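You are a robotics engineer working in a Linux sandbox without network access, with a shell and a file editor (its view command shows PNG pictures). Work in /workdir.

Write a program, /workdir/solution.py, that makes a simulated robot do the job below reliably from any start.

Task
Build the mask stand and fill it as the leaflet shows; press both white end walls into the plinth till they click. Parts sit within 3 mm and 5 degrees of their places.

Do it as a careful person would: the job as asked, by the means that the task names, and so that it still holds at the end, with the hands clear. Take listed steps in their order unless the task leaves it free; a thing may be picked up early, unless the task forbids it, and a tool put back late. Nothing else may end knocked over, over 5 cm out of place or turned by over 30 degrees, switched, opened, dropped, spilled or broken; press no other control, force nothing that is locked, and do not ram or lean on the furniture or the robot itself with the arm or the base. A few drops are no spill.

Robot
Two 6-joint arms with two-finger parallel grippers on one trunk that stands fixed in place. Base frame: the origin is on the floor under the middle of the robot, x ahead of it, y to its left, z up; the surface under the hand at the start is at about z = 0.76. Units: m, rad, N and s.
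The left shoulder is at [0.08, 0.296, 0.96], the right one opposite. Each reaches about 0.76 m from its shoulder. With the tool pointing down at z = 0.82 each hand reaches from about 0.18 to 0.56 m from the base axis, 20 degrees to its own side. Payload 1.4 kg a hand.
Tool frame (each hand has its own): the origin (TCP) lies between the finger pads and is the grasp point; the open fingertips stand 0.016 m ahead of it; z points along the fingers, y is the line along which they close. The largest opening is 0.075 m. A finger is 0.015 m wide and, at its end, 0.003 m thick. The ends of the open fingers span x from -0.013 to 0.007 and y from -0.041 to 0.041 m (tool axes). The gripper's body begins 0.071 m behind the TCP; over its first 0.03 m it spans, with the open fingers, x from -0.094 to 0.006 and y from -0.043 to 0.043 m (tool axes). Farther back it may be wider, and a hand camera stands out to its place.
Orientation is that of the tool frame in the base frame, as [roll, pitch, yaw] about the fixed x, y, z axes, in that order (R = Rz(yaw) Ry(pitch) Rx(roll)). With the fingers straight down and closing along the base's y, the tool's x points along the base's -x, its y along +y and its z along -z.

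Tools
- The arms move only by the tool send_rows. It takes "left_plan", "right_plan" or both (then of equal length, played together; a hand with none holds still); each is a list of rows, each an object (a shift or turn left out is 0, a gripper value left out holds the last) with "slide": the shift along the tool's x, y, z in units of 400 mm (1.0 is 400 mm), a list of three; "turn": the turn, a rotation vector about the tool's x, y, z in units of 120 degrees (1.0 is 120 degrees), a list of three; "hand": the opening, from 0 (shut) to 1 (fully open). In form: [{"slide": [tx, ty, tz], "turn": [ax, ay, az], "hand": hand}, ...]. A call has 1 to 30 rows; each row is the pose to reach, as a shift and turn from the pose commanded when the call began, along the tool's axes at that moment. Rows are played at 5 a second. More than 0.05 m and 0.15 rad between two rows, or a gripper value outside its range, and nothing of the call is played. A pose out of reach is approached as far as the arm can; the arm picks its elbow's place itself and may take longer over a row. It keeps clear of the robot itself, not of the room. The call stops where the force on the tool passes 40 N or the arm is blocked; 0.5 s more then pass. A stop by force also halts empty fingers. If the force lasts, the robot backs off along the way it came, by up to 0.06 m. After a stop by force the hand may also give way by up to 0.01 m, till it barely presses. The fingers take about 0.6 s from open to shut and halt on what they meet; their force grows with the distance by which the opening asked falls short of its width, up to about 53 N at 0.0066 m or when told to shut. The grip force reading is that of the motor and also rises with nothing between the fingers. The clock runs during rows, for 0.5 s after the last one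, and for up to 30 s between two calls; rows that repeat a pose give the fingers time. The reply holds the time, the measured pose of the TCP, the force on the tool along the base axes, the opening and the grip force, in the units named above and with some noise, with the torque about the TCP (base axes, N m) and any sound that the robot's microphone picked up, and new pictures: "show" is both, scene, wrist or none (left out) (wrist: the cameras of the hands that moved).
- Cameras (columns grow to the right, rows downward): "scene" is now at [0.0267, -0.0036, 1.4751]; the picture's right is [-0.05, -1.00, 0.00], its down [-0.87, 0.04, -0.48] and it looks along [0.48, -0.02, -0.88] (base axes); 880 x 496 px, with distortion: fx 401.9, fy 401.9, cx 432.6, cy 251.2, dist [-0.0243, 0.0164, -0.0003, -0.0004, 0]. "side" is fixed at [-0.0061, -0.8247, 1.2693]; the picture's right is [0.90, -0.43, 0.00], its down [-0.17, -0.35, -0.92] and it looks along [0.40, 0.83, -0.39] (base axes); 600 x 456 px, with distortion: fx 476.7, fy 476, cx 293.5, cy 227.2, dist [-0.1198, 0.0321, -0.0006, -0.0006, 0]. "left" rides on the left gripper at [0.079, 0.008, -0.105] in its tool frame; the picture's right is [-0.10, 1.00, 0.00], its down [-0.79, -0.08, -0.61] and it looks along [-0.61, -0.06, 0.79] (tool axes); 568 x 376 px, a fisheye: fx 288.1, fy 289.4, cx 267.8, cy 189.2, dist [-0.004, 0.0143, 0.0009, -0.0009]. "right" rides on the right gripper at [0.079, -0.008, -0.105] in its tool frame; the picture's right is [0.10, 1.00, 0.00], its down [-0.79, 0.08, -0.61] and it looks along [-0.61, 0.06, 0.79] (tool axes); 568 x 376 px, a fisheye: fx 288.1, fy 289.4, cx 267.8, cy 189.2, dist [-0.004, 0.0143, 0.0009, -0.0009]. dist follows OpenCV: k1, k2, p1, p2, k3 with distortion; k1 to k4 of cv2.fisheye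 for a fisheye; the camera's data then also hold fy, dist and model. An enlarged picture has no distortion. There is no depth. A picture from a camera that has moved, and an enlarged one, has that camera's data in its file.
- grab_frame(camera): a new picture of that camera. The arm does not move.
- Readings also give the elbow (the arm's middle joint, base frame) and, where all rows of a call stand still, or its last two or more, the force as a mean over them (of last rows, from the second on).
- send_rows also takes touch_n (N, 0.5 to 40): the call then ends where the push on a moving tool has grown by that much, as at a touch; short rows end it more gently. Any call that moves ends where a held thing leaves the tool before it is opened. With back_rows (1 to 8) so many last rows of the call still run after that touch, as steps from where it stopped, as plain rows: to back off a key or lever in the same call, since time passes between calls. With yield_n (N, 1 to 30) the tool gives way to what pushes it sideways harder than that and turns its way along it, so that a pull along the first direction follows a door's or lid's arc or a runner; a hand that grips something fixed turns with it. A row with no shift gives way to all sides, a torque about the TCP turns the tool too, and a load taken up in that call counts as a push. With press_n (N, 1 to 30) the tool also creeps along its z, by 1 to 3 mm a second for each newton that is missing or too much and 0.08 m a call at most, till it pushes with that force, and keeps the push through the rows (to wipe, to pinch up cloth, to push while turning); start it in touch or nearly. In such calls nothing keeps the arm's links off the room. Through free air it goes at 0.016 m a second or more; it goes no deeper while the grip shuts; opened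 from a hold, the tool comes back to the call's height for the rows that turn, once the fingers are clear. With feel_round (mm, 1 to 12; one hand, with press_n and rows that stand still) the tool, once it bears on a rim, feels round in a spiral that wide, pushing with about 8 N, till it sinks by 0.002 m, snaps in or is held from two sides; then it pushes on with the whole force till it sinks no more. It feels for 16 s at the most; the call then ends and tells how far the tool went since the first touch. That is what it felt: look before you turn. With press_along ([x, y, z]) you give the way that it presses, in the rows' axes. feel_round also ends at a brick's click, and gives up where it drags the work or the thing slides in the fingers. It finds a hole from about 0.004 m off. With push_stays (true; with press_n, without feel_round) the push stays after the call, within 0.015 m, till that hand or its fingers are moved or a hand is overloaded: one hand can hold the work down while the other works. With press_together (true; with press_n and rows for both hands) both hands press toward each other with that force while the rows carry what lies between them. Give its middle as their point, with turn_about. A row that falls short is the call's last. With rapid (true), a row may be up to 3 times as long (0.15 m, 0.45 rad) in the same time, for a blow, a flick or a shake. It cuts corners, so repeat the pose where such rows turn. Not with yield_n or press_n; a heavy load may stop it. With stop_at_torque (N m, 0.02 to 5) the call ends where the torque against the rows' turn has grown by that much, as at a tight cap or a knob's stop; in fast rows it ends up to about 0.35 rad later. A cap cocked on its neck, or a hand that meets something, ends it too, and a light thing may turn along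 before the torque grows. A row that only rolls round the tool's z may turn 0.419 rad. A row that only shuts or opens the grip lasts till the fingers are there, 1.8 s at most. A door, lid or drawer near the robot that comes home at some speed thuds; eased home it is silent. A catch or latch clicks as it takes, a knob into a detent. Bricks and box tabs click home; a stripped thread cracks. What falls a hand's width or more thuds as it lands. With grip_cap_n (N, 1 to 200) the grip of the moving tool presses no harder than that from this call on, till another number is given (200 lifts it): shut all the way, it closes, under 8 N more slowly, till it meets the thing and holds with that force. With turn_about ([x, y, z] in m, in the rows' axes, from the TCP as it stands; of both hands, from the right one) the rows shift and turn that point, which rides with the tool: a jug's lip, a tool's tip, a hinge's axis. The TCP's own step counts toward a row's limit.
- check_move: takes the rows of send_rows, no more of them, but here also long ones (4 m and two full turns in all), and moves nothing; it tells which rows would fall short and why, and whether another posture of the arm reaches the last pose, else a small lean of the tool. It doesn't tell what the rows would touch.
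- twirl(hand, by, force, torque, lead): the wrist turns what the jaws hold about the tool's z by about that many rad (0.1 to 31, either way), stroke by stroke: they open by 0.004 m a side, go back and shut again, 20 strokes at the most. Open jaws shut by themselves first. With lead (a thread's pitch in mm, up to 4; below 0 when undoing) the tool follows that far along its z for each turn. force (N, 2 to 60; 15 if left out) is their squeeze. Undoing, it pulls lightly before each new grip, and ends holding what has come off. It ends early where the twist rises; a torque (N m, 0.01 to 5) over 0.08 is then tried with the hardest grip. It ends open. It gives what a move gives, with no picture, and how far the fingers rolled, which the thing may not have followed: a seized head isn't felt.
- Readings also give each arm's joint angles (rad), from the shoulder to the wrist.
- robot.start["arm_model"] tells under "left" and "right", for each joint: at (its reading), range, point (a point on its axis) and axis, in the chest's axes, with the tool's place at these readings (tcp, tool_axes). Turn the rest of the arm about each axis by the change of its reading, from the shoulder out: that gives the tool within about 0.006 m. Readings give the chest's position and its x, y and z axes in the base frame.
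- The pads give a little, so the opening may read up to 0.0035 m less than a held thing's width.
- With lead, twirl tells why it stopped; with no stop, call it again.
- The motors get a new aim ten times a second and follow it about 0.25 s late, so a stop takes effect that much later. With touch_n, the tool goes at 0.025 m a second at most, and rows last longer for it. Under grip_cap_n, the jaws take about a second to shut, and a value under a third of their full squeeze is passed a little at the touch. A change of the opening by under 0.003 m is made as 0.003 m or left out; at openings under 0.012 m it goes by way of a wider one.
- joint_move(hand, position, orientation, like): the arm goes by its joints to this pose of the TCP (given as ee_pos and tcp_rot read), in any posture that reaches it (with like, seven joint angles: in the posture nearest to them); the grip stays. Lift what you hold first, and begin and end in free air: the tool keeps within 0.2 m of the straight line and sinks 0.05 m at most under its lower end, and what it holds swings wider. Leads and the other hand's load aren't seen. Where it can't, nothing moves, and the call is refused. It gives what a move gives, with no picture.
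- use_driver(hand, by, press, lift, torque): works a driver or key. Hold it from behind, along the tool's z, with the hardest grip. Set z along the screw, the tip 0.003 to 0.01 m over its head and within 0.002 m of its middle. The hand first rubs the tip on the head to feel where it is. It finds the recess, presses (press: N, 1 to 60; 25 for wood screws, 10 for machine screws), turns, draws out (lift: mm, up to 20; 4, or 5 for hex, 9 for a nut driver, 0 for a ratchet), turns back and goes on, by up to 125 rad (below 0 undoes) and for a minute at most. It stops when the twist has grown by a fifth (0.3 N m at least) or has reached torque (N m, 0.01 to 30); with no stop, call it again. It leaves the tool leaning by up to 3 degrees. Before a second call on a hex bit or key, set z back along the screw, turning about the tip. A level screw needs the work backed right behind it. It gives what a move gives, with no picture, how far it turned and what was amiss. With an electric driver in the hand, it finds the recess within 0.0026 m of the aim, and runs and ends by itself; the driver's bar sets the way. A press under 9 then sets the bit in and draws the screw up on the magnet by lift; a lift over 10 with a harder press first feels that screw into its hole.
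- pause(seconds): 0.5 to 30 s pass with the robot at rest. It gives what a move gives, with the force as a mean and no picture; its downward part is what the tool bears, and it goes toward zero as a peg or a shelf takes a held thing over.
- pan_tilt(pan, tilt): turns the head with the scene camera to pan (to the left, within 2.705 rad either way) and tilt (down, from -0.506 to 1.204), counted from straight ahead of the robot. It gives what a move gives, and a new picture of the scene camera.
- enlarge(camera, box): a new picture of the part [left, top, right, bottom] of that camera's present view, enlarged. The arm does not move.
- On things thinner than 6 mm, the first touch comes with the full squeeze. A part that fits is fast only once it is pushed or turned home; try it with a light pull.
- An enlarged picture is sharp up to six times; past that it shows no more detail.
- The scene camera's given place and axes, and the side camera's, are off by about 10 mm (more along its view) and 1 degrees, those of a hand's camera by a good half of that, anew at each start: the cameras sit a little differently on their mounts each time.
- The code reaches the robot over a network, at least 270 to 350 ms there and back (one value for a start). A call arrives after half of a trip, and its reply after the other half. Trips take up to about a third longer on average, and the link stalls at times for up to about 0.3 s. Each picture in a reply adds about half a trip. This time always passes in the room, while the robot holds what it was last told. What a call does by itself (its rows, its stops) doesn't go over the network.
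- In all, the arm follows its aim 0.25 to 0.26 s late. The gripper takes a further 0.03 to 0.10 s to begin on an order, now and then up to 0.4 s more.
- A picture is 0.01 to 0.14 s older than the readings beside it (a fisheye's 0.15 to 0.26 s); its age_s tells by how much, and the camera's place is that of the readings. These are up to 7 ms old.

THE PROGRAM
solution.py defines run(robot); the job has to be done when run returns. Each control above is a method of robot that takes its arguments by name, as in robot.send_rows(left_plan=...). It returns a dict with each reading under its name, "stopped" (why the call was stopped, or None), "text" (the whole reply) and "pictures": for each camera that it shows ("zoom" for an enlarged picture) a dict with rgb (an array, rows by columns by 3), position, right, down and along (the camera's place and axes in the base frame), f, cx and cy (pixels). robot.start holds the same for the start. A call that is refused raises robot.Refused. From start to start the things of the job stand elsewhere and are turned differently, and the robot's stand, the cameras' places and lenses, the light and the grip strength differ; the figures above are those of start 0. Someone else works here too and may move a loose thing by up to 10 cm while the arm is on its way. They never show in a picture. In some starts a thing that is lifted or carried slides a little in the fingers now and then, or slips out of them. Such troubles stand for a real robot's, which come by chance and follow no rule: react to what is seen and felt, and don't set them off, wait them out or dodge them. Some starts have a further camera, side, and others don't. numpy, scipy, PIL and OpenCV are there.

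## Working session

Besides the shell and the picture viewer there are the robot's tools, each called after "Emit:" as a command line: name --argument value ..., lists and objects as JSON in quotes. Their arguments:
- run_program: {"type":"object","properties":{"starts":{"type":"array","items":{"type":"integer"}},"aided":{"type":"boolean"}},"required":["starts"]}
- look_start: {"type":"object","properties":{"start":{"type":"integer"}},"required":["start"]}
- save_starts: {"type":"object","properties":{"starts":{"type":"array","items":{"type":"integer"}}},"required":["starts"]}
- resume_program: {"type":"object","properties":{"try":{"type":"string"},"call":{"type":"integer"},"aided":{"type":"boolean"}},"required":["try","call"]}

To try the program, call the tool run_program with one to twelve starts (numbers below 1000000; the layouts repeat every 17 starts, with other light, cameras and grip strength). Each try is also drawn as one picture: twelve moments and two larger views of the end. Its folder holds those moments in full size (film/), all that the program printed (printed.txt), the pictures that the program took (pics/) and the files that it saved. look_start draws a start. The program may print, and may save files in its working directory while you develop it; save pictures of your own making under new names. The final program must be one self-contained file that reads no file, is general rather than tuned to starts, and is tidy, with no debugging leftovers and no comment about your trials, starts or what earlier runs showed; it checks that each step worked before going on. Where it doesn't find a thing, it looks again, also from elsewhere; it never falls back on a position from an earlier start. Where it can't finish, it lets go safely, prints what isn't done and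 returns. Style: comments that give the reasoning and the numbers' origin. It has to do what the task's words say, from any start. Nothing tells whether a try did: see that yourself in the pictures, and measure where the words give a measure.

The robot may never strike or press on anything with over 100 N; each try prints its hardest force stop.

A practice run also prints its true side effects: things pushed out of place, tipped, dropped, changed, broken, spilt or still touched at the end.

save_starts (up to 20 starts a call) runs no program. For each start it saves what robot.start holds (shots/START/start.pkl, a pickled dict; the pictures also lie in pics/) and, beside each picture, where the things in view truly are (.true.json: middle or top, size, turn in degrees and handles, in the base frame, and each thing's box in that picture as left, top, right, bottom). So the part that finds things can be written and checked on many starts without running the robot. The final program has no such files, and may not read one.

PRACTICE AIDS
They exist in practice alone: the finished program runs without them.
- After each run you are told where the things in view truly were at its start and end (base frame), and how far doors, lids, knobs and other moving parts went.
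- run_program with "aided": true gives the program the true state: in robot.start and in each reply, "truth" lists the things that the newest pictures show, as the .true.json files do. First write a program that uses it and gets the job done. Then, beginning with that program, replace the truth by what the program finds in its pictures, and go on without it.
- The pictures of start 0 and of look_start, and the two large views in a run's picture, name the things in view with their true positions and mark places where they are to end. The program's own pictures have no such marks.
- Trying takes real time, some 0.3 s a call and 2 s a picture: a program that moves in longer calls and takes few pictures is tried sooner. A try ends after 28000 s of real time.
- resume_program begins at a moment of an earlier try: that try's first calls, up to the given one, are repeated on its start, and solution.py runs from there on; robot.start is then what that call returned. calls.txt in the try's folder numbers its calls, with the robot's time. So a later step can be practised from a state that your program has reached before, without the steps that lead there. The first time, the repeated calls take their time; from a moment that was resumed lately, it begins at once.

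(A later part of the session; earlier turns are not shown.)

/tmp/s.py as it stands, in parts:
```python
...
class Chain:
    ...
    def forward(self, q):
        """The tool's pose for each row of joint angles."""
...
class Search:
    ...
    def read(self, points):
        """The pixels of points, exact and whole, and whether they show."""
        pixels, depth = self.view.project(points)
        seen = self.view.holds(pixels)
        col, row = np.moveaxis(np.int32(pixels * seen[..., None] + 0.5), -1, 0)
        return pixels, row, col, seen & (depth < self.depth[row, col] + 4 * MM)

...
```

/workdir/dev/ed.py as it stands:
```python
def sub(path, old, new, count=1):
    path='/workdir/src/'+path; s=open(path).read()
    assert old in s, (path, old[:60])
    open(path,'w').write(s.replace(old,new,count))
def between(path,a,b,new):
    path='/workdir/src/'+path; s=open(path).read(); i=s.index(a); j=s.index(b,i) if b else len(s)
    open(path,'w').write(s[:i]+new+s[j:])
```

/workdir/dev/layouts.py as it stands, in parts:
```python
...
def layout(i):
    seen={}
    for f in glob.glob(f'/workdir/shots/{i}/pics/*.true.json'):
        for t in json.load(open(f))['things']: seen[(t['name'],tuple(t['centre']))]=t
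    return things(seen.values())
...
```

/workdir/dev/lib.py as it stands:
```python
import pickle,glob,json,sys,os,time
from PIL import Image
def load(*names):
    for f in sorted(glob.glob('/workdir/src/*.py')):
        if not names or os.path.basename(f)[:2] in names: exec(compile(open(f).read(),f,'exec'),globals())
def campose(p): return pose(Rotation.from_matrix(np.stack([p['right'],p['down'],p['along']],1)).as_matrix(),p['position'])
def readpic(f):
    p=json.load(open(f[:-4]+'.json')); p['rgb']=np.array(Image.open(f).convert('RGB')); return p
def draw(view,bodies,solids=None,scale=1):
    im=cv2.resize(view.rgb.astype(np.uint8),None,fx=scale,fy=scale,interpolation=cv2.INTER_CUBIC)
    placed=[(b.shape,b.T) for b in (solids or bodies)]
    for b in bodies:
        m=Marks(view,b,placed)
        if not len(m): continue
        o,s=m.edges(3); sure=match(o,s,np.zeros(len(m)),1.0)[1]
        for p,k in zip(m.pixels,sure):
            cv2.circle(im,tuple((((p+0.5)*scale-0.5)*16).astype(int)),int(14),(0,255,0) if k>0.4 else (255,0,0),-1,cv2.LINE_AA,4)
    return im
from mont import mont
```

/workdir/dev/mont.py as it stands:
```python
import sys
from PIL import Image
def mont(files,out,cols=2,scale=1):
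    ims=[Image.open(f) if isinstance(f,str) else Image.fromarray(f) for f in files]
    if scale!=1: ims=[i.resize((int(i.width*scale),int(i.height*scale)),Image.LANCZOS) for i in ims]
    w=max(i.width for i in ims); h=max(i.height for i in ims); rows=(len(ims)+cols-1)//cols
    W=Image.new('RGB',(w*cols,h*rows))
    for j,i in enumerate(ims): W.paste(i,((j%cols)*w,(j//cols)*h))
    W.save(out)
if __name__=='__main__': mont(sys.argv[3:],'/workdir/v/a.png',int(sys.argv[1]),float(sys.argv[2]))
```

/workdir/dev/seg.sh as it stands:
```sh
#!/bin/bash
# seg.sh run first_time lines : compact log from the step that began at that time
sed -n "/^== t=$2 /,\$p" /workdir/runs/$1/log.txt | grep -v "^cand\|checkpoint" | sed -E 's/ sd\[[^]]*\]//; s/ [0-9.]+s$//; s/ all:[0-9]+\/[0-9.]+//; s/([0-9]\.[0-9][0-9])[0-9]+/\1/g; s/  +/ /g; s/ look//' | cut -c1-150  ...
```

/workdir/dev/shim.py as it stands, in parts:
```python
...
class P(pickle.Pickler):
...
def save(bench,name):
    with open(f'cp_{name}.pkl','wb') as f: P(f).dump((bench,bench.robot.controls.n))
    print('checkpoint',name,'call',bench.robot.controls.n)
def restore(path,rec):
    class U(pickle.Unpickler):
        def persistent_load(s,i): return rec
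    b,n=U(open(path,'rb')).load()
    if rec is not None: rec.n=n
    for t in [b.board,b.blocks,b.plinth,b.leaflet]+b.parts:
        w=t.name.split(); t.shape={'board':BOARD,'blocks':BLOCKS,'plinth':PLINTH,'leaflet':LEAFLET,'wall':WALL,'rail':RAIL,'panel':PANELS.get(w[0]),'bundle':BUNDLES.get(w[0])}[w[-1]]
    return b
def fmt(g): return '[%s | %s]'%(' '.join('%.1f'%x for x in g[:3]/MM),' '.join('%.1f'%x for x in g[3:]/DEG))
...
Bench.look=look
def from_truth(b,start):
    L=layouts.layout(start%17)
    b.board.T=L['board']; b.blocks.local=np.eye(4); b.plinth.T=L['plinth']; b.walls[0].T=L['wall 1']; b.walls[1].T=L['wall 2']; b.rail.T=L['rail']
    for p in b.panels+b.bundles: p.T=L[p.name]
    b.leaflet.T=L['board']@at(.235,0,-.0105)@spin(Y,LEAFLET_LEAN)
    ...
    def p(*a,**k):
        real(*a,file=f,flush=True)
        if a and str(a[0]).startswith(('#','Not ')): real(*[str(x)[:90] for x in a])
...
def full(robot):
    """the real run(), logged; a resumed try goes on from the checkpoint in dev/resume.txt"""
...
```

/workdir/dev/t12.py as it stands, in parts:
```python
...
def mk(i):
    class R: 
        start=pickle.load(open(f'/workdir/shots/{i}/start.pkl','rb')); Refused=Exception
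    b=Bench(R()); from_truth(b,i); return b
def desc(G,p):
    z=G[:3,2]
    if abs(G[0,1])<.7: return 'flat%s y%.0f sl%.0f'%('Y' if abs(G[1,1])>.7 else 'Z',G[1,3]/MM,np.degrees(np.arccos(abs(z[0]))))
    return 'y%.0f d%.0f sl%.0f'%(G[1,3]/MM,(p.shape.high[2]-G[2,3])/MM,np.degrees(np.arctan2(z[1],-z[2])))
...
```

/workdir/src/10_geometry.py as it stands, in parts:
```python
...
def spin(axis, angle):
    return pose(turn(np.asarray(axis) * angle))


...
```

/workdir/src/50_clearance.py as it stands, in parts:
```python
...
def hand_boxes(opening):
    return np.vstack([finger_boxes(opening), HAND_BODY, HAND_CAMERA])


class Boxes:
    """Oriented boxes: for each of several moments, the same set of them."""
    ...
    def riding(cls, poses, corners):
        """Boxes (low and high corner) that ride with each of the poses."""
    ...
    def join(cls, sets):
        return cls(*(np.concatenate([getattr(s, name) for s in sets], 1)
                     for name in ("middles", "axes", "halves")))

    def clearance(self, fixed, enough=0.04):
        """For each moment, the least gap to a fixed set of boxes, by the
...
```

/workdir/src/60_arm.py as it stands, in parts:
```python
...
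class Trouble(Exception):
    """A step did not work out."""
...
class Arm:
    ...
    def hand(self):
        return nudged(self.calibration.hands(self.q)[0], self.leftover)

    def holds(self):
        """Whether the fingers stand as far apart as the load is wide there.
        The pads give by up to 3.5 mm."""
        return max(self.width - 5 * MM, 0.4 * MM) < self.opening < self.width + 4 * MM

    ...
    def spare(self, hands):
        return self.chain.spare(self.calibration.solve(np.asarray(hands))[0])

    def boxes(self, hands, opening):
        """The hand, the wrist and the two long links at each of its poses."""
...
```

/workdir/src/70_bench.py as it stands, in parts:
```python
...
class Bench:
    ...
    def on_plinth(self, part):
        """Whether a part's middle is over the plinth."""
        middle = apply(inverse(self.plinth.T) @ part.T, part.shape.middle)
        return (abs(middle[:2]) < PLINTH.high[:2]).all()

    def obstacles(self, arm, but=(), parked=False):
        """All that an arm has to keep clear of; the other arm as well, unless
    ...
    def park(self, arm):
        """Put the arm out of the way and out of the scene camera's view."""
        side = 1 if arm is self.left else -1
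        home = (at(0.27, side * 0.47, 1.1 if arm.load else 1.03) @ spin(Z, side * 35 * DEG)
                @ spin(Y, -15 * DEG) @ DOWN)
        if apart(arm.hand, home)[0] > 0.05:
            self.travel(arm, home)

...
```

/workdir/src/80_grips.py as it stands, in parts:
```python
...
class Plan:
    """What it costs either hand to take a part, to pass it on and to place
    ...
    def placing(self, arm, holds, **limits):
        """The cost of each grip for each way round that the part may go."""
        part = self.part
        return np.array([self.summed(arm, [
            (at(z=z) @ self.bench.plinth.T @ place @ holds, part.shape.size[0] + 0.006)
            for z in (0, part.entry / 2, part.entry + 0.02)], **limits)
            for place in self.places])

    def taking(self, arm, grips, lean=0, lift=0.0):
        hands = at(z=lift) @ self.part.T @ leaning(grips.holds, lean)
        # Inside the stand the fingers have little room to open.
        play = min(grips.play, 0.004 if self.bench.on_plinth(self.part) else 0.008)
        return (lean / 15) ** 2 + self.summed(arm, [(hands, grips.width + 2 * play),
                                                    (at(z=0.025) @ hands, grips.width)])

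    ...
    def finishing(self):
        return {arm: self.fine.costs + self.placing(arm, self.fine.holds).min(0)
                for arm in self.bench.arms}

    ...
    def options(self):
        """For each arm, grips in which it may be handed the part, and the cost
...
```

View /workdir/runs/027_start55/o058.jpg

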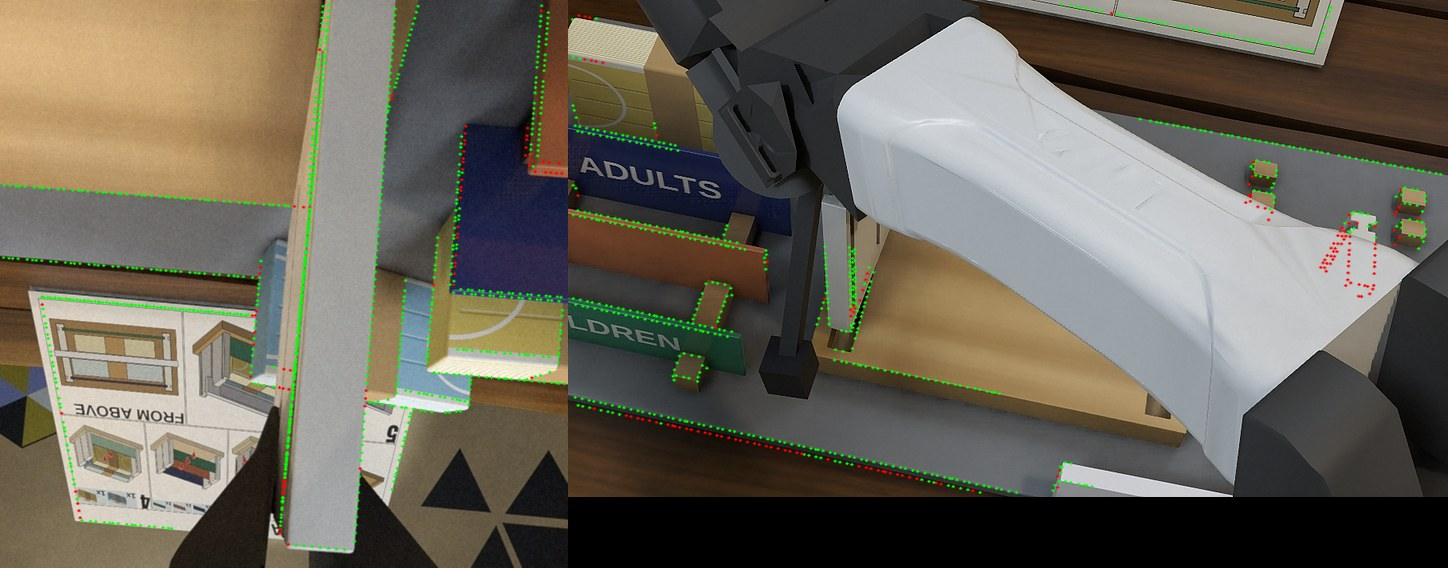

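```bash
cd /workdir; dev/seg.sh 027_start59 1355 22; ls runs/027_start59/pics | grep png | awk -F_ '$1>540 && $1<575' | tr '\n' ' '
```

```text
== t=1355 ['blue bundle']
plan blue bundle 2.9
 [540] r d[-0.4 2.0 -1.5 | -0.0 -0.1 -0.3] bluebun:339/0.88 
 [542] r d[1.1 -2.2 1.8 | 0.0 0.1 0.0] bluebun:10/0.90 
 [547] r d[-0.2 0.5 -0.5 | 0.0 0.2 0.1] bluebun:139/0.90 grip[0.5 0.3 -0.3 | -1.0 -1.7 -0.6]
seat blue bundle 116 0.83 0.54 0.00 -0.21 0.31 0.00 -0.59
seat blue bundle 323 0.90 3.29 -1.44 -0.31 -0.53 0.24 -1.27
trouble the blue bundle does not sit in its place
== t=1410 ['blue bundle']
plan blue bundle 2.9
 [565] r d[0.0 1.7 -1.2 | -0.1 -0.0 -0.3] bluebun:338/0.80 
 [567] r d[0.3 -0.9 1.3 | 0.2 0.2 0.3] bluebun:0/0.00 
 [572] r d[0.1 1.0 -0.4 | -0.2 0.1 -0.1] bluebun:142/0.91 grip[-1.2 1.2 1.0 | -0.8 -1.2 -0.5]
seat blue bundle 112 0.87 0.69 1.76 -0.18 0.48 -0.10 -0.59
seat blue bundle 113 0.85 0.92 1.81 -0.17 0.38 -0.12 0.27
seat blue bundle 114 0.88 1.80 1.09 -0.14 0.36 -0.11 -0.23
seat blue bundle 109 0.82 1.31 2.00 -0.15 0.30 -0.16 0.09
seat blue bundle 325 0.90 3.79 -1.58 -0.14 -0.71 0.09 -1.03
trouble the blue bundle does not sit in its place
Not finished: the blue bundle does not sit in its place.
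Not done: the blue bundle is not in its place.
Not done: the header rail is not in its place.
542_zoom.png 545_zoom.png 550_zoom.png 553_zoom.png 554_zoom.png 556_zoom.png 560_zoom.png 561_zoom.png 566_zoom.png 574_zoom.png 
```

```bash
cd /workdir/runs/027_start59; python3 ../../dev/mont.py 2 0.8 o542.jpg o547.jpg pics/553_zoom.png pics/554_zoom.png pics/556_zoom.png; sed -n '543,562p' calls.txt | tr '\n' ';'
```

```text
543 1375.9 s send_rows;544 1378.0 s send_rows;545 1379.6 s pause;546 1379.9 s enlarge;547 1380.7 s enlarge;548 1385.2 s send_rows;549 1386.9 s send_rows;550 1387.2 s enlarge;551 1389.2 s send_rows;552 1392.3 s send_rows;553 1392.6 s enlarge;554 1399.9 s send_rows;555 1402.8 s send_rows;556 1403.1 s enlarge;557 1405.6 s pause;558 1407.0 s send_rows;559 1408.9 s pause;560 1410.5 s send_rows;561 1410.9 s enlarge;562 1418.3 s send_rows;
```

View /workdir/v/a.png

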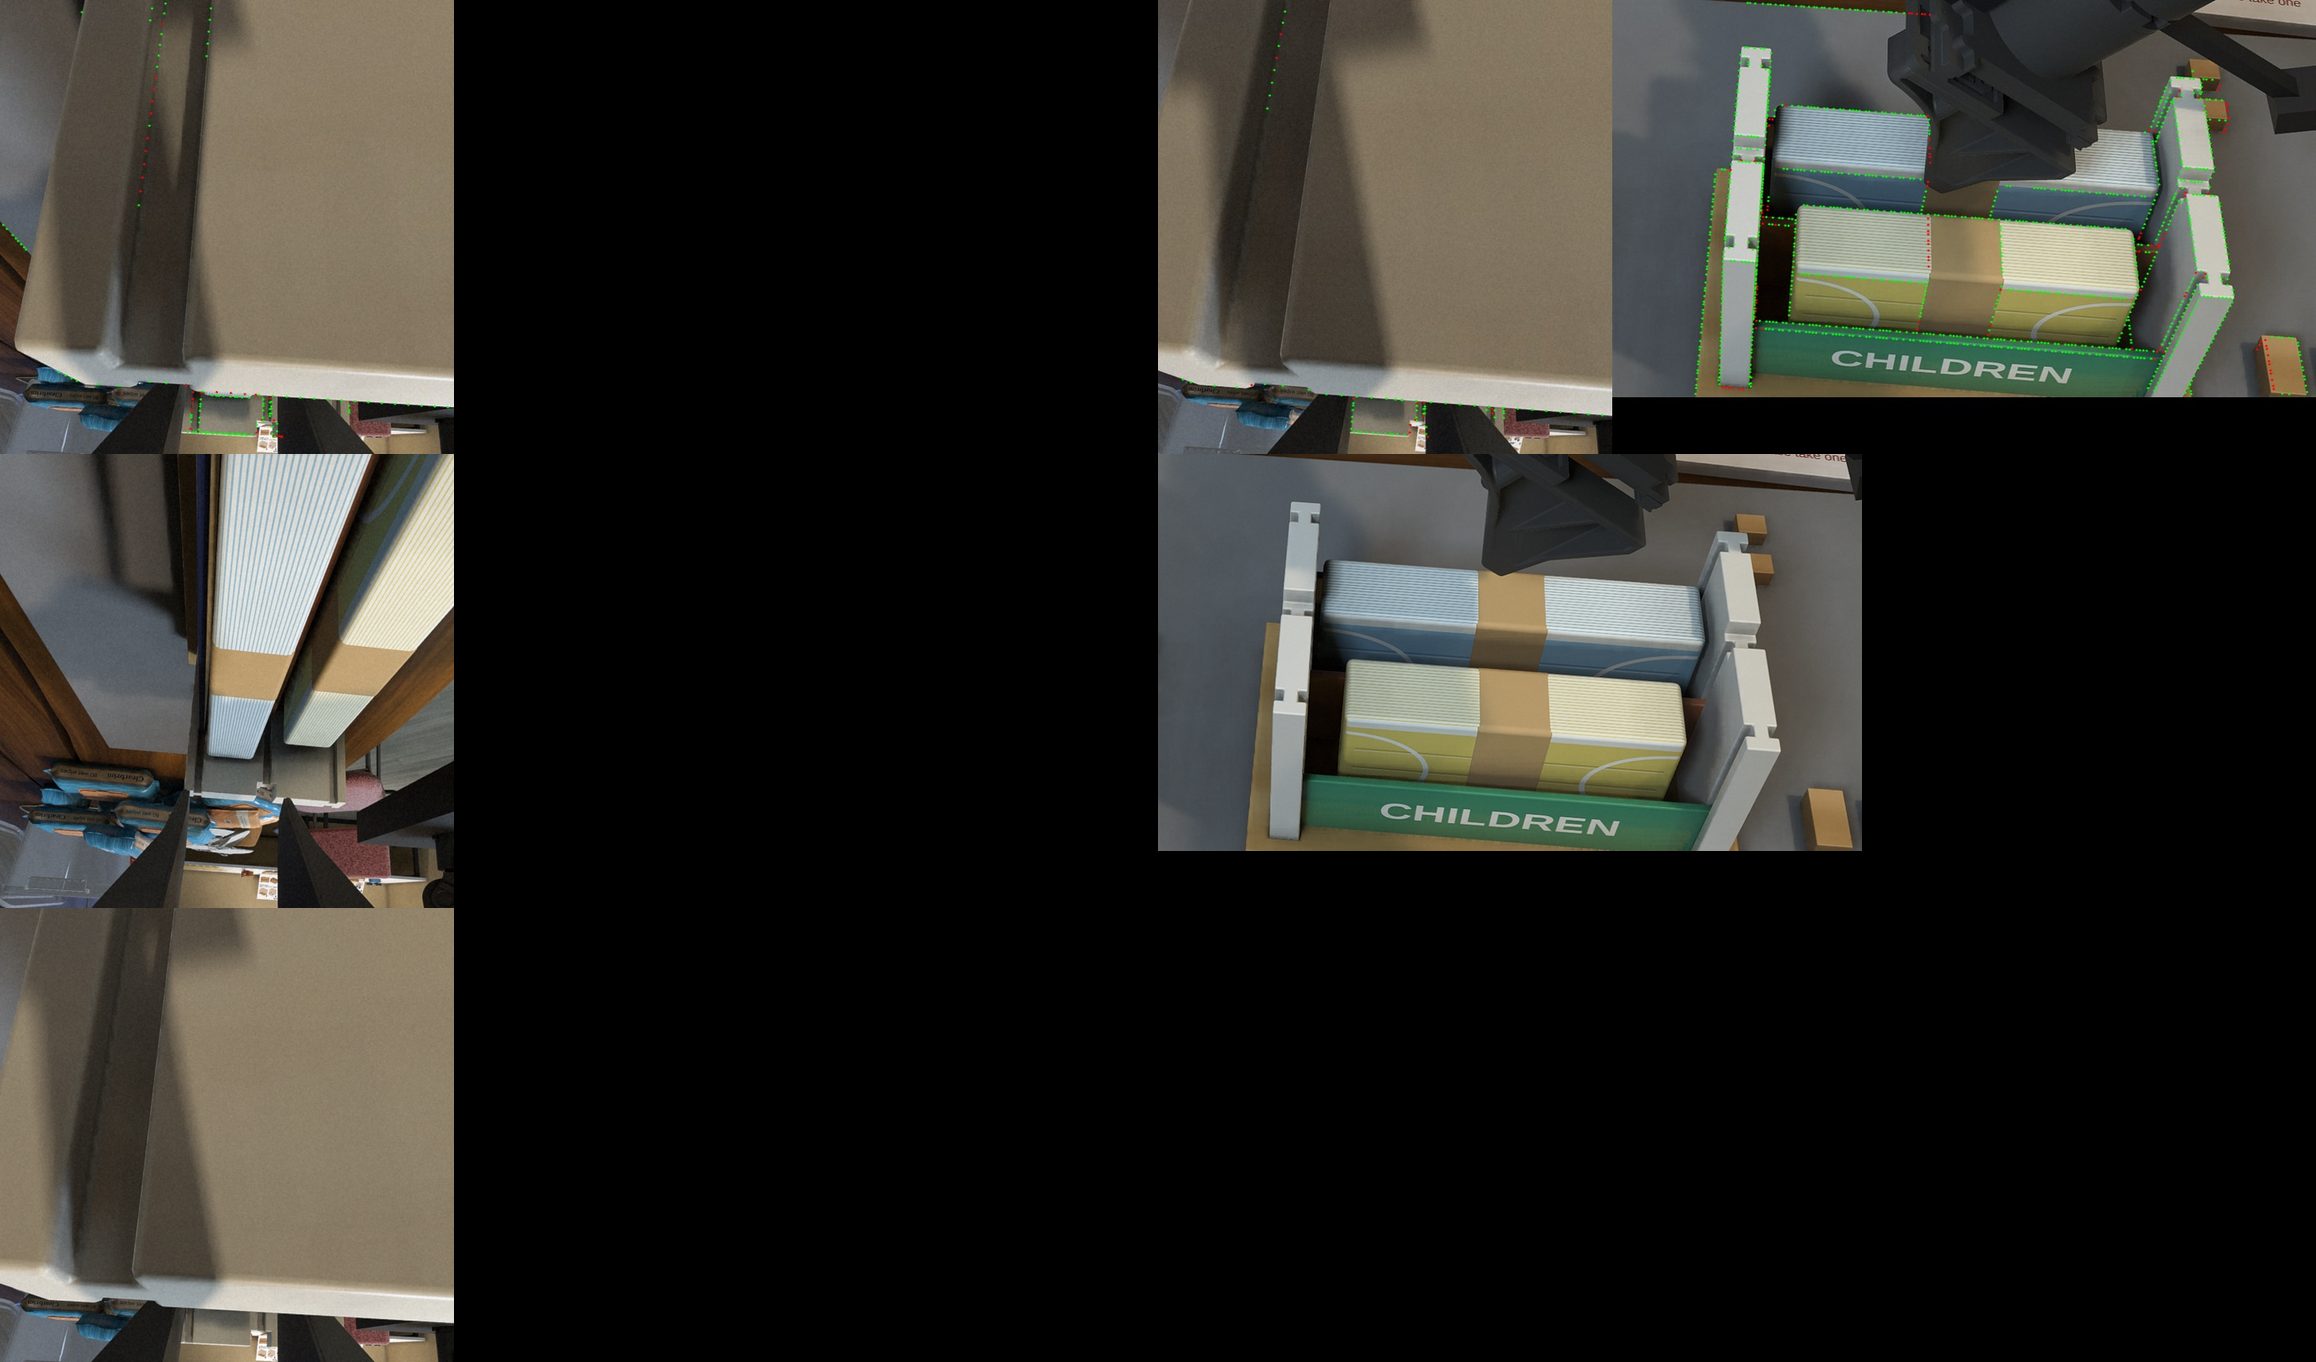

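```bash
cd /workdir/runs/027_start59/pics; python3 - <<'E'
import json,glob,numpy as np,cv2
from PIL import Image
fs=[f for f in sorted(glob.glob('*_zoom.png')) if 550<=int(f[:3])<=610]
for f in fs:
    j=json.load(open(f[:-4]+'.json')); print(f,Image.open(f).size,round(j['f']),round(j['cx']),round(j['cy']),end=' | ')
E
grep -n enlarge ../calls.txt | tail -12 | tr '\n' ';'
```

```text
550_zoom.png (880, 497) 694 334 131 | 553_zoom.png (568, 568) 415 279 454 | 554_zoom.png (880, 497) 1963 117 -97 | 556_zoom.png (568, 568) 415 279 454 | 560_zoom.png (568, 568) 415 279 454 | 561_zoom.png (880, 497) 1976 112 -100 | 566_zoom.png (880, 497) 1666 180 -134 | 574_zoom.png (880, 497) 1666 180 -134 | 578_zoom.png (880, 497) 1675 182 -136 | 581_zoom.png (568, 568) 415 279 454 | 584_zoom.png (880, 497) 1675 179 -136 | 589_zoom.png (880, 497) 694 334 131 | 592_zoom.png (568, 568) 415 279 454 | 593_zoom.png (880, 497) 1962 114 -94 | 595_zoom.png (568, 568) 415 279 454 | 600_zoom.png (568, 568) 415 279 454 | 601_zoom.png (880, 497) 1976 112 -100 | 604_zoom.png (880, 497) 1686 177 -142 | 607_zoom.png (568, 568) 415 279 454 | 610_zoom.png (880, 497) 1675 179 -136 | 561:561 1410.9 s enlarge;564:564 1421.5 s enlarge;565:565 1422.3 s enlarge;567:567 1427.8 s enlarge;571:571 1436.0 s enlarge;572:572 1436.7 s enlarge;579:579 1457.0 s enlarge;583:583 1466.3 s enlarge;587:587 1475.4 s enlarge;593:593 1491.6 s enlarge;600:600 1510.3 s enlarge;603:603 1520.8 s enlarge;
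```

```bash
cd /workdir/runs/027_start59/pics; python3 - <<'E'
import numpy as np,cv2
from PIL import Image
a=np.array(Image.open('578_zoom.png').convert('RGB')); b=np.array(Image.open('584_zoom.png').convert('RGB')); b=np.roll(b,3,1)
c=lambda i:cv2.resize(i[60:300,200:740],None,fx=1.5,fy=1.5)
g=lambda i:cv2.cvtColor(c(i),cv2.COLOR_RGB2GRAY)
Image.fromarray(np.vstack([c(a),np.dstack([g(a),g(b),g(b)])])).save('/workdir/v/a.png')
E
```

```text
(no output)
```

View /workdir/v/a.png

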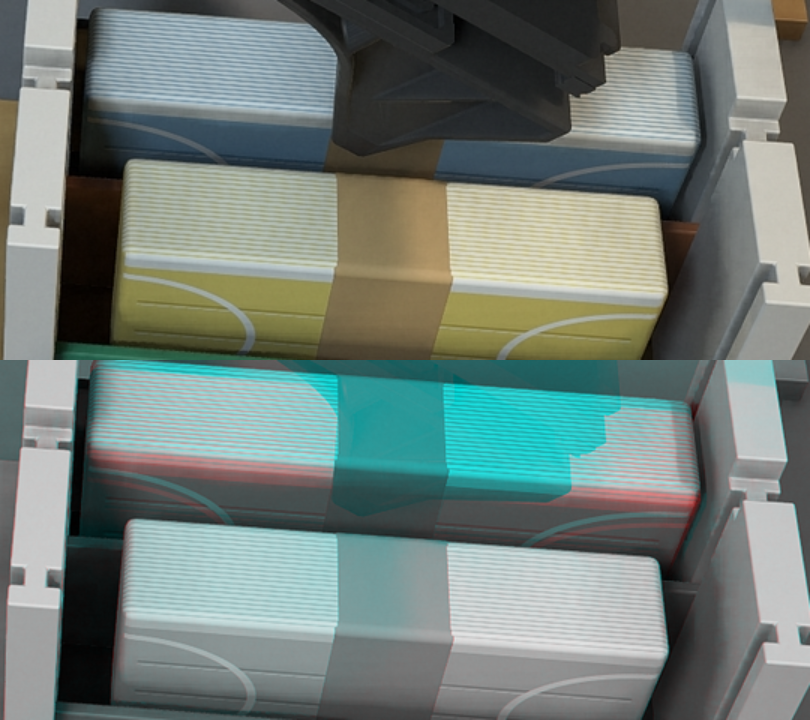

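```bash
cd /workdir/dev; ls ../runs/027_start62/cp* ../runs/027_start60/cp* | xargs -n1 basename | tr '\n' ' '; ./seg.sh 027_start62 394 16; ./seg.sh 027_start60 244 8; cat > t24.py <<'E'
from t12 import *
b=restore('/workdir/runs/'+sys.argv[1],None); p=[p for p in b.parts if p.name==sys.argv[2]][0]
for a in b.arms: a.leftover*=0
pl=Plan(b,p); print(b.plinth.T[:3,3],p.T[:3,3])
for a in b.arms:
    f=pl.finishing[a]; t=pl.taking(a,pl.fine); print(a.side,'finishing',np.isfinite(f).sum(),'taking',np.isfinite(t).sum(),'both',np.isfinite(f+t).sum(),'coarse taking',np.isfinite(pl.taking(a,pl.coarse)).sum())
    print('  ',' | '.join(desc(pl.fine.holds[k],p)+' x%+.1f %.1f'%(pl.fine.holds[k][1,0],f[k]) for k in np.argsort(f)[:8]))
    H=b.plinth.T@p.place@pl.fine.holds
    sp=np.min([a.spare(at(z=z)@H) for z in (0,p.entry/2,p.entry+.02)],0)
    room=np.min([a.boxes(at(z=z)@H,.01).clearance(pl.obstacles[a]) for z in (0,p.entry/2)],0)
    ok=np.flatnonzero(sp>.09); ok=ok[np.argsort(-room[ok])][:5]
    print('   reach ok',(sp>.09).sum(),[desc(pl.fine.holds[k],p)+' x%+.1f room %.1f sp %.2f'%(pl.fine.holds[k][1,0],room[k]/MM,sp[k]) for k in ok])
    ok=np.flatnonzero(room>.0015); ok=ok[np.argsort(-sp[ok])][:5]
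    print('   room ok',[desc(pl.fine.holds[k],p)+' x%+.1f room %.1f sp %.2f'%(pl.fine.holds[k][1,0],room[k]/MM,sp[k]) for k in ok])
E
python3 t24.py 027_start62/cp_090.pkl 'blue panel' 2>&1 | tail -20
```

```text
cp_014.pkl cp_052.pkl cp_089.pkl cp_104.pkl cp_107.pkl cp_110.pkl cp_113.pkl cp_116.pkl cp_016.pkl cp_056.pkl cp_091.pkl cp_096.pkl cp_139.pkl cp_219.pkl cp_224.pkl cp_229.pkl cp_234.pkl cp_239.pkl == t=394 ['blue panel']
plan green panel 2.0
 [144] l d[0.3 -1.3 0.3 | -0.0 -0.2 0.1] greenpa:450/0.97 
 [146] l d[0.5 2.0 0.5 | 0.3 -0.1 0.0] greenpa:158/0.98 
 [152] l d[-0.7 -1.8 0.1 | -0.0 0.0 -0.1] greenpa:397/0.95 grip[0.2 -2.4 10.0 | -0.1 0.4 -0.3]
handover left [ 0.48 -0.03 1.01] [-0.57 0.32 0.76] [ 0. -70. 34.]
 [156] l d[-2.6 0.7 -0.1 | -0.1 0.1 0.1] greenpa:360/0.82 grip[0.3 0.3 1.7 | -0.2 -0.0 0.1]
 [159] r d[-1.5 -1.7 -1.0 | 0.4 -0.9 -0.0] greenpa:273/0.82 
 [161] r d[1.4 -0.2 0.5 | -0.0 0.1 -0.2] greenpa:113/0.90 
 [169] r d[-0.2 0.3 -0.2 | -0.1 0.0 0.1] greenpa:379/0.96 grip[-0.6 -1.3 5.0 | -0.9 -0.8 -0.5]
handover right [ 0.43 -0.09 0.97] [-0.34 0.3 0.89] [ 0. 30. 34.]
 [172] r d[-0.6 0.3 0.6 | 0.1 -0.2 0.0] greenpa:414/0.97 grip[0.2 1.5 -3.7 | 0.5 0.2 0.1]
 [176] l d[-2.8 -1.2 -0.3 | 0.2 -0.1 0.0] greenpa:392/0.90 
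 [178] l d[1.1 0.3 -0.5 | -0.0 0.0 -0.0] greenpa:174/0.90 
 [186] l d[-0.2 0.7 -0.2 | -0.1 -0.0 -0.1] greenpa:313/0.91 grip[0.2 -0.6 0.5 | -0.5 0.1 0.1]
 [190] l d[-0.6 0.0 -0.0 | 0.2 -0.2 0.0] plinth:262/0.94 greenpa:353/0.94 grip[-0.1 -0.0 0.0 | 0.3 0.1 -0.1]
== t=244 ['blue panel']
plan blue panel 3.5
 [94] l d[3.3 -1.1 0.2 | -1.4 1.2 0.2] bluepan:391/0.97 
 [96] l d[-1.1 -0.7 0.1 | -0.1 0.0 0.3] bluepan:92/1.00 
 [101] l d[1.4 1.5 0.1 | 0.1 0.0 -0.2] bluepan:237/0.97 grip[0.1 -1.6 28.5 | 0.2 0.4 0.0]
handover left [0.38 0.05 0.98] [-0.35 -0.26 0.9 ] [ 0. -70. 58.]
trouble the left arm finds no clear way
== t=294 ['blue panel']
Traceback (most recent call last):
  File "/workdir/dev/t24.py", line 2, in <module>
    b=restore('/workdir/runs/'+sys.argv[1],None); p=[p for p in b.parts if p.name==sys.argv[2]][0]
  File "/workdir/dev/shim.py", line 26, in restore
    b,n=U(open(path,'rb')).load()
          ~~~~^^^^^^^^^^^
FileNotFoundError: [Errno 2] No such file or directory: '/workdir/runs/027_start62/cp_090.pkl'
```

```bash
cd /workdir/dev; python3 t24.py 027_start62/cp_091.pkl 'blue panel' 2>&1 | tail -20; cd ../runs/027_start60;  python3 ../../dev/mont.py 1 0.55 o096.jpg o101.jpg; python3 - <<'E'
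import sys; sys.path.insert(0,'/workdir/dev')
from shim import *
b=restore('cp_104.pkl',None); a=b.left; print(a.opening,a.reply['left_grip_force'],a.load and a.load.name); print(a.grip[:3]*[1,1,1,1000])
E
```

```text
[ 0.5  -0.08  0.77] [0.53 0.17 0.77]
left finishing 0 taking 485 both 0 coarse taking 45
   y-75 d-1 sl-40 x+0.8 inf | y-75 d-1 sl-30 x+0.9 inf | y-75 d-1 sl-30 x-0.9 inf | y-75 d-1 sl-20 x+0.9 inf | y-75 d-1 sl-20 x-0.9 inf | y-75 d-1 sl-10 x+1.0 inf | y-75 d-1 sl-10 x-1.0 inf | y-75 d-1 sl0 x+1.0 inf
   reach ok 70 ['y0 d-1 sl-70 x+0.3 room 0.8 sp 0.46', 'y0 d4 sl-70 x+0.3 room -3.9 sp 0.49', 'y15 d12 sl-60 x+0.5 room -6.7 sp 0.14', 'y15 d22 sl-60 x+0.5 room -8.9 sp 0.22', 'y0 d22 sl-60 x+0.5 room -8.9 sp 0.12']
   room ok ['y-75 d-1 sl-30 x-0.9 room 1.9 sp -0.21', 'y-75 d-1 sl-20 x-0.9 room 3.9 sp -0.21', 'y-75 d-1 sl-10 x-1.0 room 6.3 sp -0.21', 'y-75 d4 sl-30 x-0.9 room 1.9 sp -0.21', 'y-75 d4 sl-10 x-1.0 room 6.3 sp -0.21']
right finishing 12 taking 0 both 0 coarse taking 0
   y-15 d22 sl40 x-0.8 1.9 | y45 d4 sl30 x+0.9 2.5 | y-15 d4 sl50 x-0.6 2.5 | y0 d4 sl50 x-0.6 2.6 | y0 d-1 sl50 x-0.6 2.6 | y-15 d-1 sl50 x-0.6 2.6 | y45 d-1 sl30 x+0.9 2.8 | y-15 d22 sl50 x-0.6 2.9
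   reach ok 224 ['y60 d4 sl30 x+0.9 room 16.9 sp 0.10', 'y60 d-1 sl30 x+0.9 room 16.9 sp 0.10', 'y45 d4 sl30 x+0.9 room 8.6 sp 0.13', 'y45 d-1 sl30 x+0.9 room 8.6 sp 0.13', 'y-15 d-1 sl50 x-0.6 room 8.4 sp 0.16']
   room ok ['y0 d-1 sl60 x-0.5 room 2.6 sp 0.40', 'y-15 d22 sl50 x-0.6 room 1.7 sp 0.29', 'y-15 d12 sl50 x-0.6 room 1.7 sp 0.24', 'y0 d4 sl50 x-0.6 room 3.4 sp 0.22', 'y-15 d4 sl50 x-0.6 room 4.5 sp 0.20']
0.0031 54.3 blue panel
[[-0.    1.    0.    0.07]
 [ 0.65  0.   -0.76 12.88]
 [-0.76 -0.   -0.65 77.22]]
```

View /workdir/v/a.png

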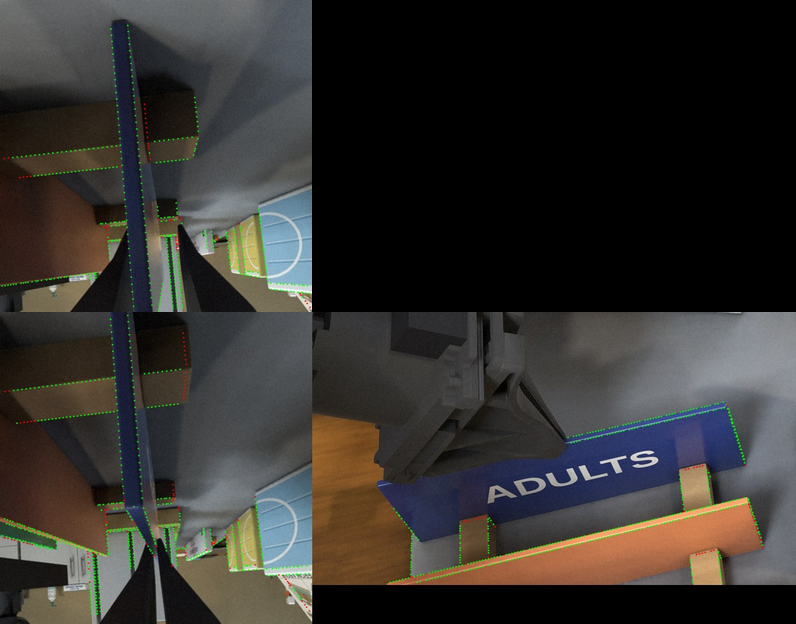

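```bash
cd /workdir/dev; cat > t25.py <<'E'
from t12 import *
b=restore('/workdir/runs/'+sys.argv[1],None); p=[p for p in b.parts if p.name==sys.argv[2]][0]
pl=Plan(b,p); a=b.left; t=pl.taking(a,pl.coarse); H,c=pl.options[b.right]
for k in np.flatnonzero(np.isfinite(t))[-22:]:
    hold=pl.coarse.holds[k]; there=Boxes.riding(hold,hand_boxes(.02)); ok=np.isfinite(c)
    room=np.minimum(*(Boxes.riding(H[ok]@at(z=-back),hand_boxes(.028)).clearance(there) for back in (0,.05)))
    print(desc(hold,p),'x%+.1f %.1f'%(hold[1,0],t[k]),'room %.0f'%(room.max()/MM),end=' | ')
print(p.T, p.place)
E
python3 t25.py 027_start62/cp_091.pkl 'blue panel'; cd ../runs/027_start54; ../../dev/seg.sh 027_start54 933 12
```

```text
y0 d22 sl-20 x+0.9 0.4 room -31 | y0 d22 sl0 x+1.0 0.4 room -42 | y0 d22 sl0 x-1.0 0.4 room -37 | y35 d12 sl-20 x+0.9 0.4 room -18 | y35 d12 sl-20 x-0.9 0.7 room 4 | y35 d12 sl0 x+1.0 0.4 room -31 | y35 d12 sl0 x-1.0 0.4 room -26 | y35 d12 sl20 x-0.9 0.5 room -28 | y35 d22 sl-20 x+0.9 0.4 room -15 | y35 d22 sl-20 x-0.9 0.7 room -6 | y35 d22 sl0 x+1.0 0.4 room -31 | y35 d22 sl0 x-1.0 0.5 room -26 | y35 d22 sl20 x+0.9 0.7 room -49 | y35 d22 sl20 x-0.9 0.5 room -21 | y70 d12 sl0 x+1.0 0.4 room -15 | y70 d12 sl0 x-1.0 0.4 room -18 | y70 d12 sl20 x+0.9 0.5 room -39 | y70 d12 sl20 x-0.9 0.4 room -22 | y70 d22 sl0 x+1.0 0.4 room -11 | y70 d22 sl0 x-1.0 0.5 room -13 | y70 d22 sl20 x+0.9 0.5 room -42 | y70 d22 sl20 x-0.9 0.4 room -15 | [[ 1.   -0.02 -0.    0.53]
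 [ 0.02  1.   -0.    0.17]
 [ 0.   -0.    1.    0.77]
 [ 0.    0.    0.    1.  ]] [[1.   0.   0.   0.05]
 [0.   1.   0.   0.  ]
 [0.   0.   1.   0.02]
 [0.   0.   0.   1.  ]]
== t=933 ['header rail']
plan header rail 5.0
 [388] l d[-0.9 0.5 2.7 | 0.1 1.9 -0.1] headerr:452/0.93 
 [390] l d[-4.4 1.2 -0.7 | 0.2 -0.5 0.2] headerr:168/0.90 
floor [ 6.14 -3.44 11.09]
 [399] l d[0.6 -0.2 0.1 | 0.1 -0.4 -0.1] headerr:426/0.96 grip[0.0 0.4 -5.8 | -2.5 -0.6 0.6]
handover left [ 0.31 -0.01 0.99] [ 0.21 -0.89 0.4 ] [ 0. 0. 32.]
 [403] l d[-1.4 -1.6 -0.4 | 0.1 -0.2 -0.1] headerr:401/0.91 grip[1.1 0.0 2.0 | 0.5 -0.4 -0.0]
 [406] r d[-1.0 -1.4 -2.0 | -0.1 -0.5 0.4] headerr:458/0.94 
 [408] r d[0.3 0.9 0.3 | 0.0 0.1 -0.0] headerr:128/0.90 
 [416] r d[0.4 -0.8 -1.1 | -0.1 0.1 -0.1] headerr:356/0.93 grip[0.4 0.4 -2.4 | -0.5 -0.2 0.2]
 [420] r d[-1.5 -1.5 0.1 | -0.8 -0.4 -0.0] plinth:223/0.70 headerr:426/0.97 grip[0.0 -0.4 0.4 | 0.2 0.6 0.0]
```

```bash
cd /workdir/dev; cat > t26.py <<'E'
from t12 import *
for cp in ('105','109'):
    b=restore('/workdir/runs/027_start55/cp_%s.pkl'%cp,None); a=b.right; p=a.load
    print(a.q,a.hand[:3,3],b.on_plinth(p),fmt(gap(b.plinth.T@p.place,p.T)), b.plinth.T[:3,3])
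    print([ '%.2f'%a.spare([at(z=z)@b.plinth.T@p.place@a.grip])[0] for z in (0,.014,.034)], Plan(b,p).placing(a,a.grip[None],least_gap=-MM,margin=.03).ravel())
E
python3 t26.py; sed -n '104,114p' ../runs/027_start55/calls.txt | tr '\n' ';'
```

```text
[0.97 0.88 1.02 0.57 2.41 0.69] [0.48 0.1  0.92] True [6.1 -0.9 27.2 | -0.2 -3.9 0.0] [0.48 0.01 0.77]
['0.52', '0.48', '0.41'] [0.52  inf]
[0.97 0.87 1.03 0.57 2.42 0.69] [0.47 0.1  0.92] True [5.1 -1.8 27.8 | -0.3 -4.0 -0.1] [0.48 0.01 0.77]
['0.52', '0.48', '0.41'] [0.52  inf]
104 323.8 s pause;105 327.7 s send_rows;106 329.5 s pause;107 330.9 s send_rows;108 332.6 s pause;109 336.1 s send_rows;110 337.9 s pause;111 339.3 s send_rows;112 341.1 s pause;113 344.3 s send_rows;114 346.1 s pause;
```

```bash
cd /workdir; dev/seg.sh 027_start57 66 42 | cut -c1-120; cd runs/027_start54; python3 ../../dev/mont.py 2 0.5 o388.jpg o390.jpg o399.jpg
```

```text
== t=66 ['left wall']
plan left wall 1.3
 [22] r d[-1.4 3.0 2.0 | 0.2 -0.2 -0.3] leftwal:452/0.96 
 [24] r d[1.0 -1.1 0.4 | 0.3 0.6 -0.0] leftwal:194/0.97 
 [30] r d[-0.6 0.0 -0.4 | -0.2 -0.4 -0.1] leftwal:434/0.94 grip[0.1 -1.1 -0.3 | 0.5 0.1 -0.0]
 [34] r d[-3.6 0.7 -4.2 | -0.8 0.3 -0.2] plinth:225/0.93 leftwal:300/0.90 grip[-0.3 1.0 0.3 | -0.6 0.0 -0.2]
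 [37] r d[-0.0 0.1 -0.9 | 0.1 0.0 0.2] plinth:188/0.90 leftwal:294/0.94 grip[0.1 -0.7 -0.2 | 0.1 0.0 0.1]
dip [ 0.24 -7.28 6.36 0.37 -7.6 -2.11]
 [47] r d[0.9 -1.3 0.9 | -0.0 -0.0 -0.2] plinth:239/0.90 leftwal:299/0.88 grip[0.0 0.1 0.0 | -0.2 0.0 -0.0]
in [ 3.41 -1.99 1.01 3.85 -1.99 0.23]
 [50] r d[-1.1 1.2 -0.9 | 0.0 0.2 0.2] plinth:200/0.91 leftwal:296/0.91 grip[-0.0 0.0 0.0 | -0.0 -0.0 -0.0]
dip [ 2.9 -6.97 8.16 2.93 -7.34 -0.87]
 [56] r d[0.0 -0.1 0.3 | -0.1 -0.0 -0.1] plinth:201/0.99 leftwal:295/0.93 grip[0.0 -0.0 -0.1 | -0.1 0.0 0.0]
dip [-0.02 -4.93 3.1 0.17 -5.22 -5.01]
 [65] r d[-0.3 0.8 0.6 | 0.1 -0.1 0.1] plinth:236/0.89 leftwal:298/0.90 grip[0.0 0.7 -0.0 | -0.6 -0.0 0.0]
in [ 3.49 -1.81 0.81 3.14 -1.81 0.51]
 [68] r d[0.8 -0.8 -0.8 | 0.0 0.1 -0.1] plinth:186/0.98 leftwal:302/0.89 grip[0.1 -0.0 -0.0 | 0.0 0.0 0.1]
dip [ 2.71 -7.6 8.99 2.86 -7.97 -0.05]
 [74] r d[-0.4 -0.5 0.2 | -0.1 0.0 -0.1] plinth:206/0.98 leftwal:300/0.95 grip[-0.1 -0.0 -0.0 | -0.1 0.0 -0.1]
dip [-1.46 -7.08 1.94 -1.22 -7.36 -6.03]
 [81] r d[0.6 0.5 0.3 | 0.1 -0.1 0.1] plinth:231/0.97 leftwal:296/0.91 grip[0.1 -0.6 0.1 | 0.4 0.0 -0.0]
in [ 3.89 -2.87 1.7 4.09 -2.89 -0.13]
 [84] r d[-0.8 0.6 -0.6 | -0.1 0.0 0.1] plinth:181/0.99 leftwal:300/0.91 grip[-0.0 -0.0 -0.0 | -0.0 0.0 -0.0]
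dip [-0.13 -5.91 5.75 -0.11 -6.19 -2.16]
 [94] r d[-0.2 -0.0 -0.2 | -0.0 0.1 0.0] plinth:230/0.99 leftwal:264/0.91 grip[0.1 0.6 0.0 | 0.0 -0.0 0.1]
in [-0.18 -0.56 -8.6 -0.35 -0.56 -8.94]
 [97] r d[0.5 -0.7 0.4 | 0.0 -0.1 -0.0] plinth:228/0.99 leftwal:269/0.90 grip[-0.0 -0.0 0.0 | -0.0 0.0 -0.0]
stage 3 2.1 [-0.31 -0.77 5.78 -0.17 -0.77 5.33]
 [100] r d[0.1 -0.0 -0.3 | -0.0 -0.0 -0.1] plinth:236/0.97 leftwal:264/0.91 grip[-0.0 0.0 0.0 | 0.0 -0.0 -0.0]
stage 1 1.3 [ 0.25 -0.37 1.82 0.08 -0.37 1.99]
 [104] stopped in row 5 (right hand): the arm was blocked; the commanded pose is now the measured one
blocked 36 [2.3, 2.0, 6.3]
click None
seat left wall 476 0.92 -0.37 1.03 2.40 0.05 -1.10 0.35
trouble the left wall does not sit in its place
== t=332 ['left wall']
plan right wall 0.9
 [120] r d[3.6 -1.2 0.3 | 0.1 -0.1 -0.0] rightwa:493/0.90 
 [122] r d[1.1 1.1 1.3 | -0.4 0.3 -0.0] rightwa:167/0.96 
 [128] r d[-1.4 -0.5 -1.4 | 0.3 -0.6 0.2] rightwa:481/0.96 grip[0.0 -0.8 -0.5 | 0.3 -0.6 0.2]
 [131] r d[0.2 -1.0 -0.4 | 0.1 -0.6 -0.1] plinth:389/0.95 rightwa:335/0.91 grip[-0.1 0.9 0.8 | -0.4 0.1 -0.1]
 [134] r d[2.2 0.7 -0.7 | 0.2 -0.2 0.6] plinth:383/0.96 rightwa:325/0.94 grip[0.1 -0.8 -0.4 | 0.3 -0.1 0.0]
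```

View /workdir/v/a.png

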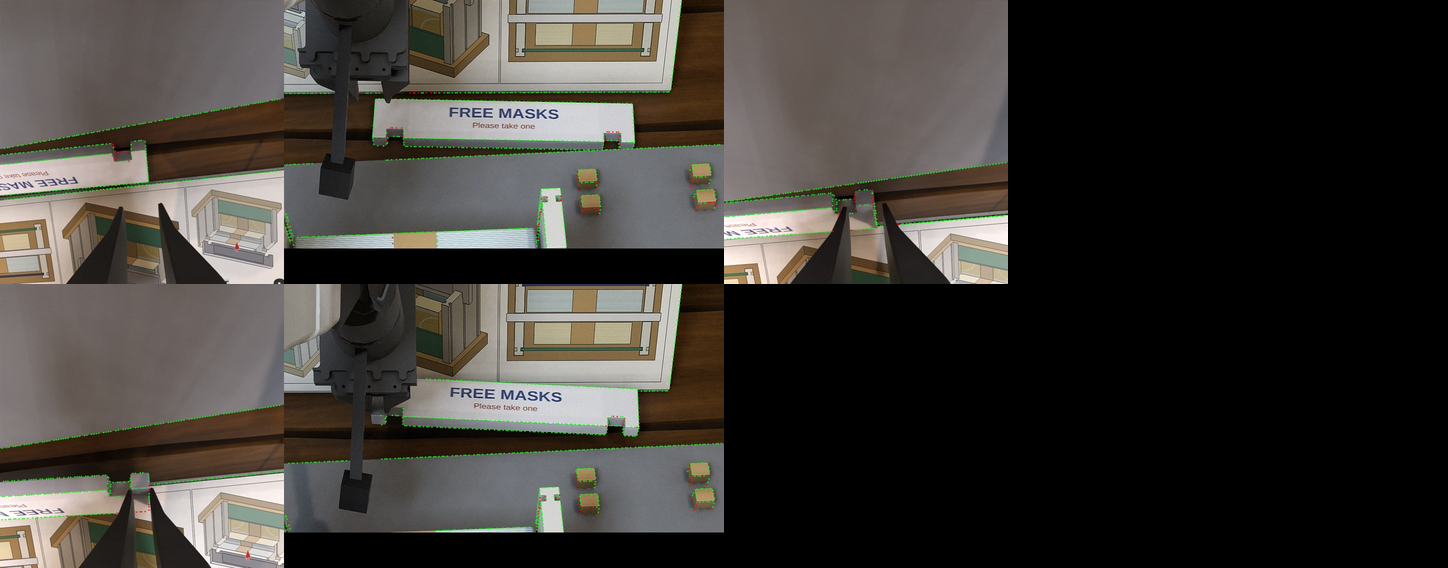

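```bash
cd /workdir/dev; python3 - <<'E'
from ed import *
sub('70_bench.py','''        home = (at(0.27, side * 0.47, 1.1 if arm.load else 1.03) @ spin(Z, side * 35 * DEG)
                @ spin(Y, -15 * DEG) @ DOWN)''','''        height, tilt = (1.1, 35) if arm.load else (1.03, 15)
        home = (at(0.27, side * 0.47, height) @ spin(Z, side * 35 * DEG)
                @ spin(Y, -tilt * DEG) @ DOWN)''')
s=open('shim.py').read()
s=s.replace('def from_truth','''def traced(name):
    real=getattr(Arm,name)
    def f(self,q,*a,**k):
        q0=self.q.copy()
        try: return real(self,q,*a,**k)
        finally:
            e=gap(self.chain.forward(q[-1])[0],self.chain.forward(self.q)[0])
            with open('trace.txt','a') as t: print(self.robot.controls.n,self.side[0],name[0]+('' if k.get('free',True) else '!'),'q',self.q,'move',((q[-1]-q0)*1e3).round().astype(int),'err',((self.q-q[-1])*1e3).round().astype(int),'sag',(self.sag*1e3).round().astype(int),fmt(e),('foot '+fmt(np.r_[self.load.T[:3,3]*1,0,0,0])) if self.load else '',file=t)
    setattr(Arm,name,f)
traced('follow'); traced('creep')
def from_truth''',1)
open('shim.py','w').write(s)
E
cat > ../solution.py <<'E'
import sys; sys.path.insert(0,'/workdir/dev')
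import shim; from shim import *
def run(robot):
    real=lib.click_walls
    def stop(b): real(b); raise Trouble('walls only')
    lib.click_walls=stop; lib.ATTEMPTS=2
    full(robot)
E
python3 - <<'E'
import sys; sys.path.insert(0,'/workdir/dev')
from t12 import *
b=mk(0)
for h,t in ((1.03,15),(1.1,15),(1.1,35)):
    print(b.right.spare([at(.27,-.47,h)@spin(Z,-35*DEG)@spin(Y,-t*DEG)@DOWN]))
for i in range(17): print(i,layouts.layout(i)['plinth'][:2,3].round(3),end=' ')
E
```

```text
[0.27]
[-0.03]
[0.36]
0 [ 0.33 -0.03] 1 [ 0.38 -0.03] 2 [0.42 0.02] 3 [0.38 0.02] 4 [0.47 0.02] 5 [ 0.38 -0.03] 6 [ 0.42 -0.03] 7 [ 0.33 -0.03] 8 [ 0.42 -0.08] 9 [ 0.42 -0.13] 10 [ 0.42 -0.08] 11 [ 0.47 -0.08] 12 [ 0.38 -0.03] 13 [0.33 0.02] 14 [ 0.33 -0.03] 15 [0.47 0.07] 16 [0.33 0.07] 
```

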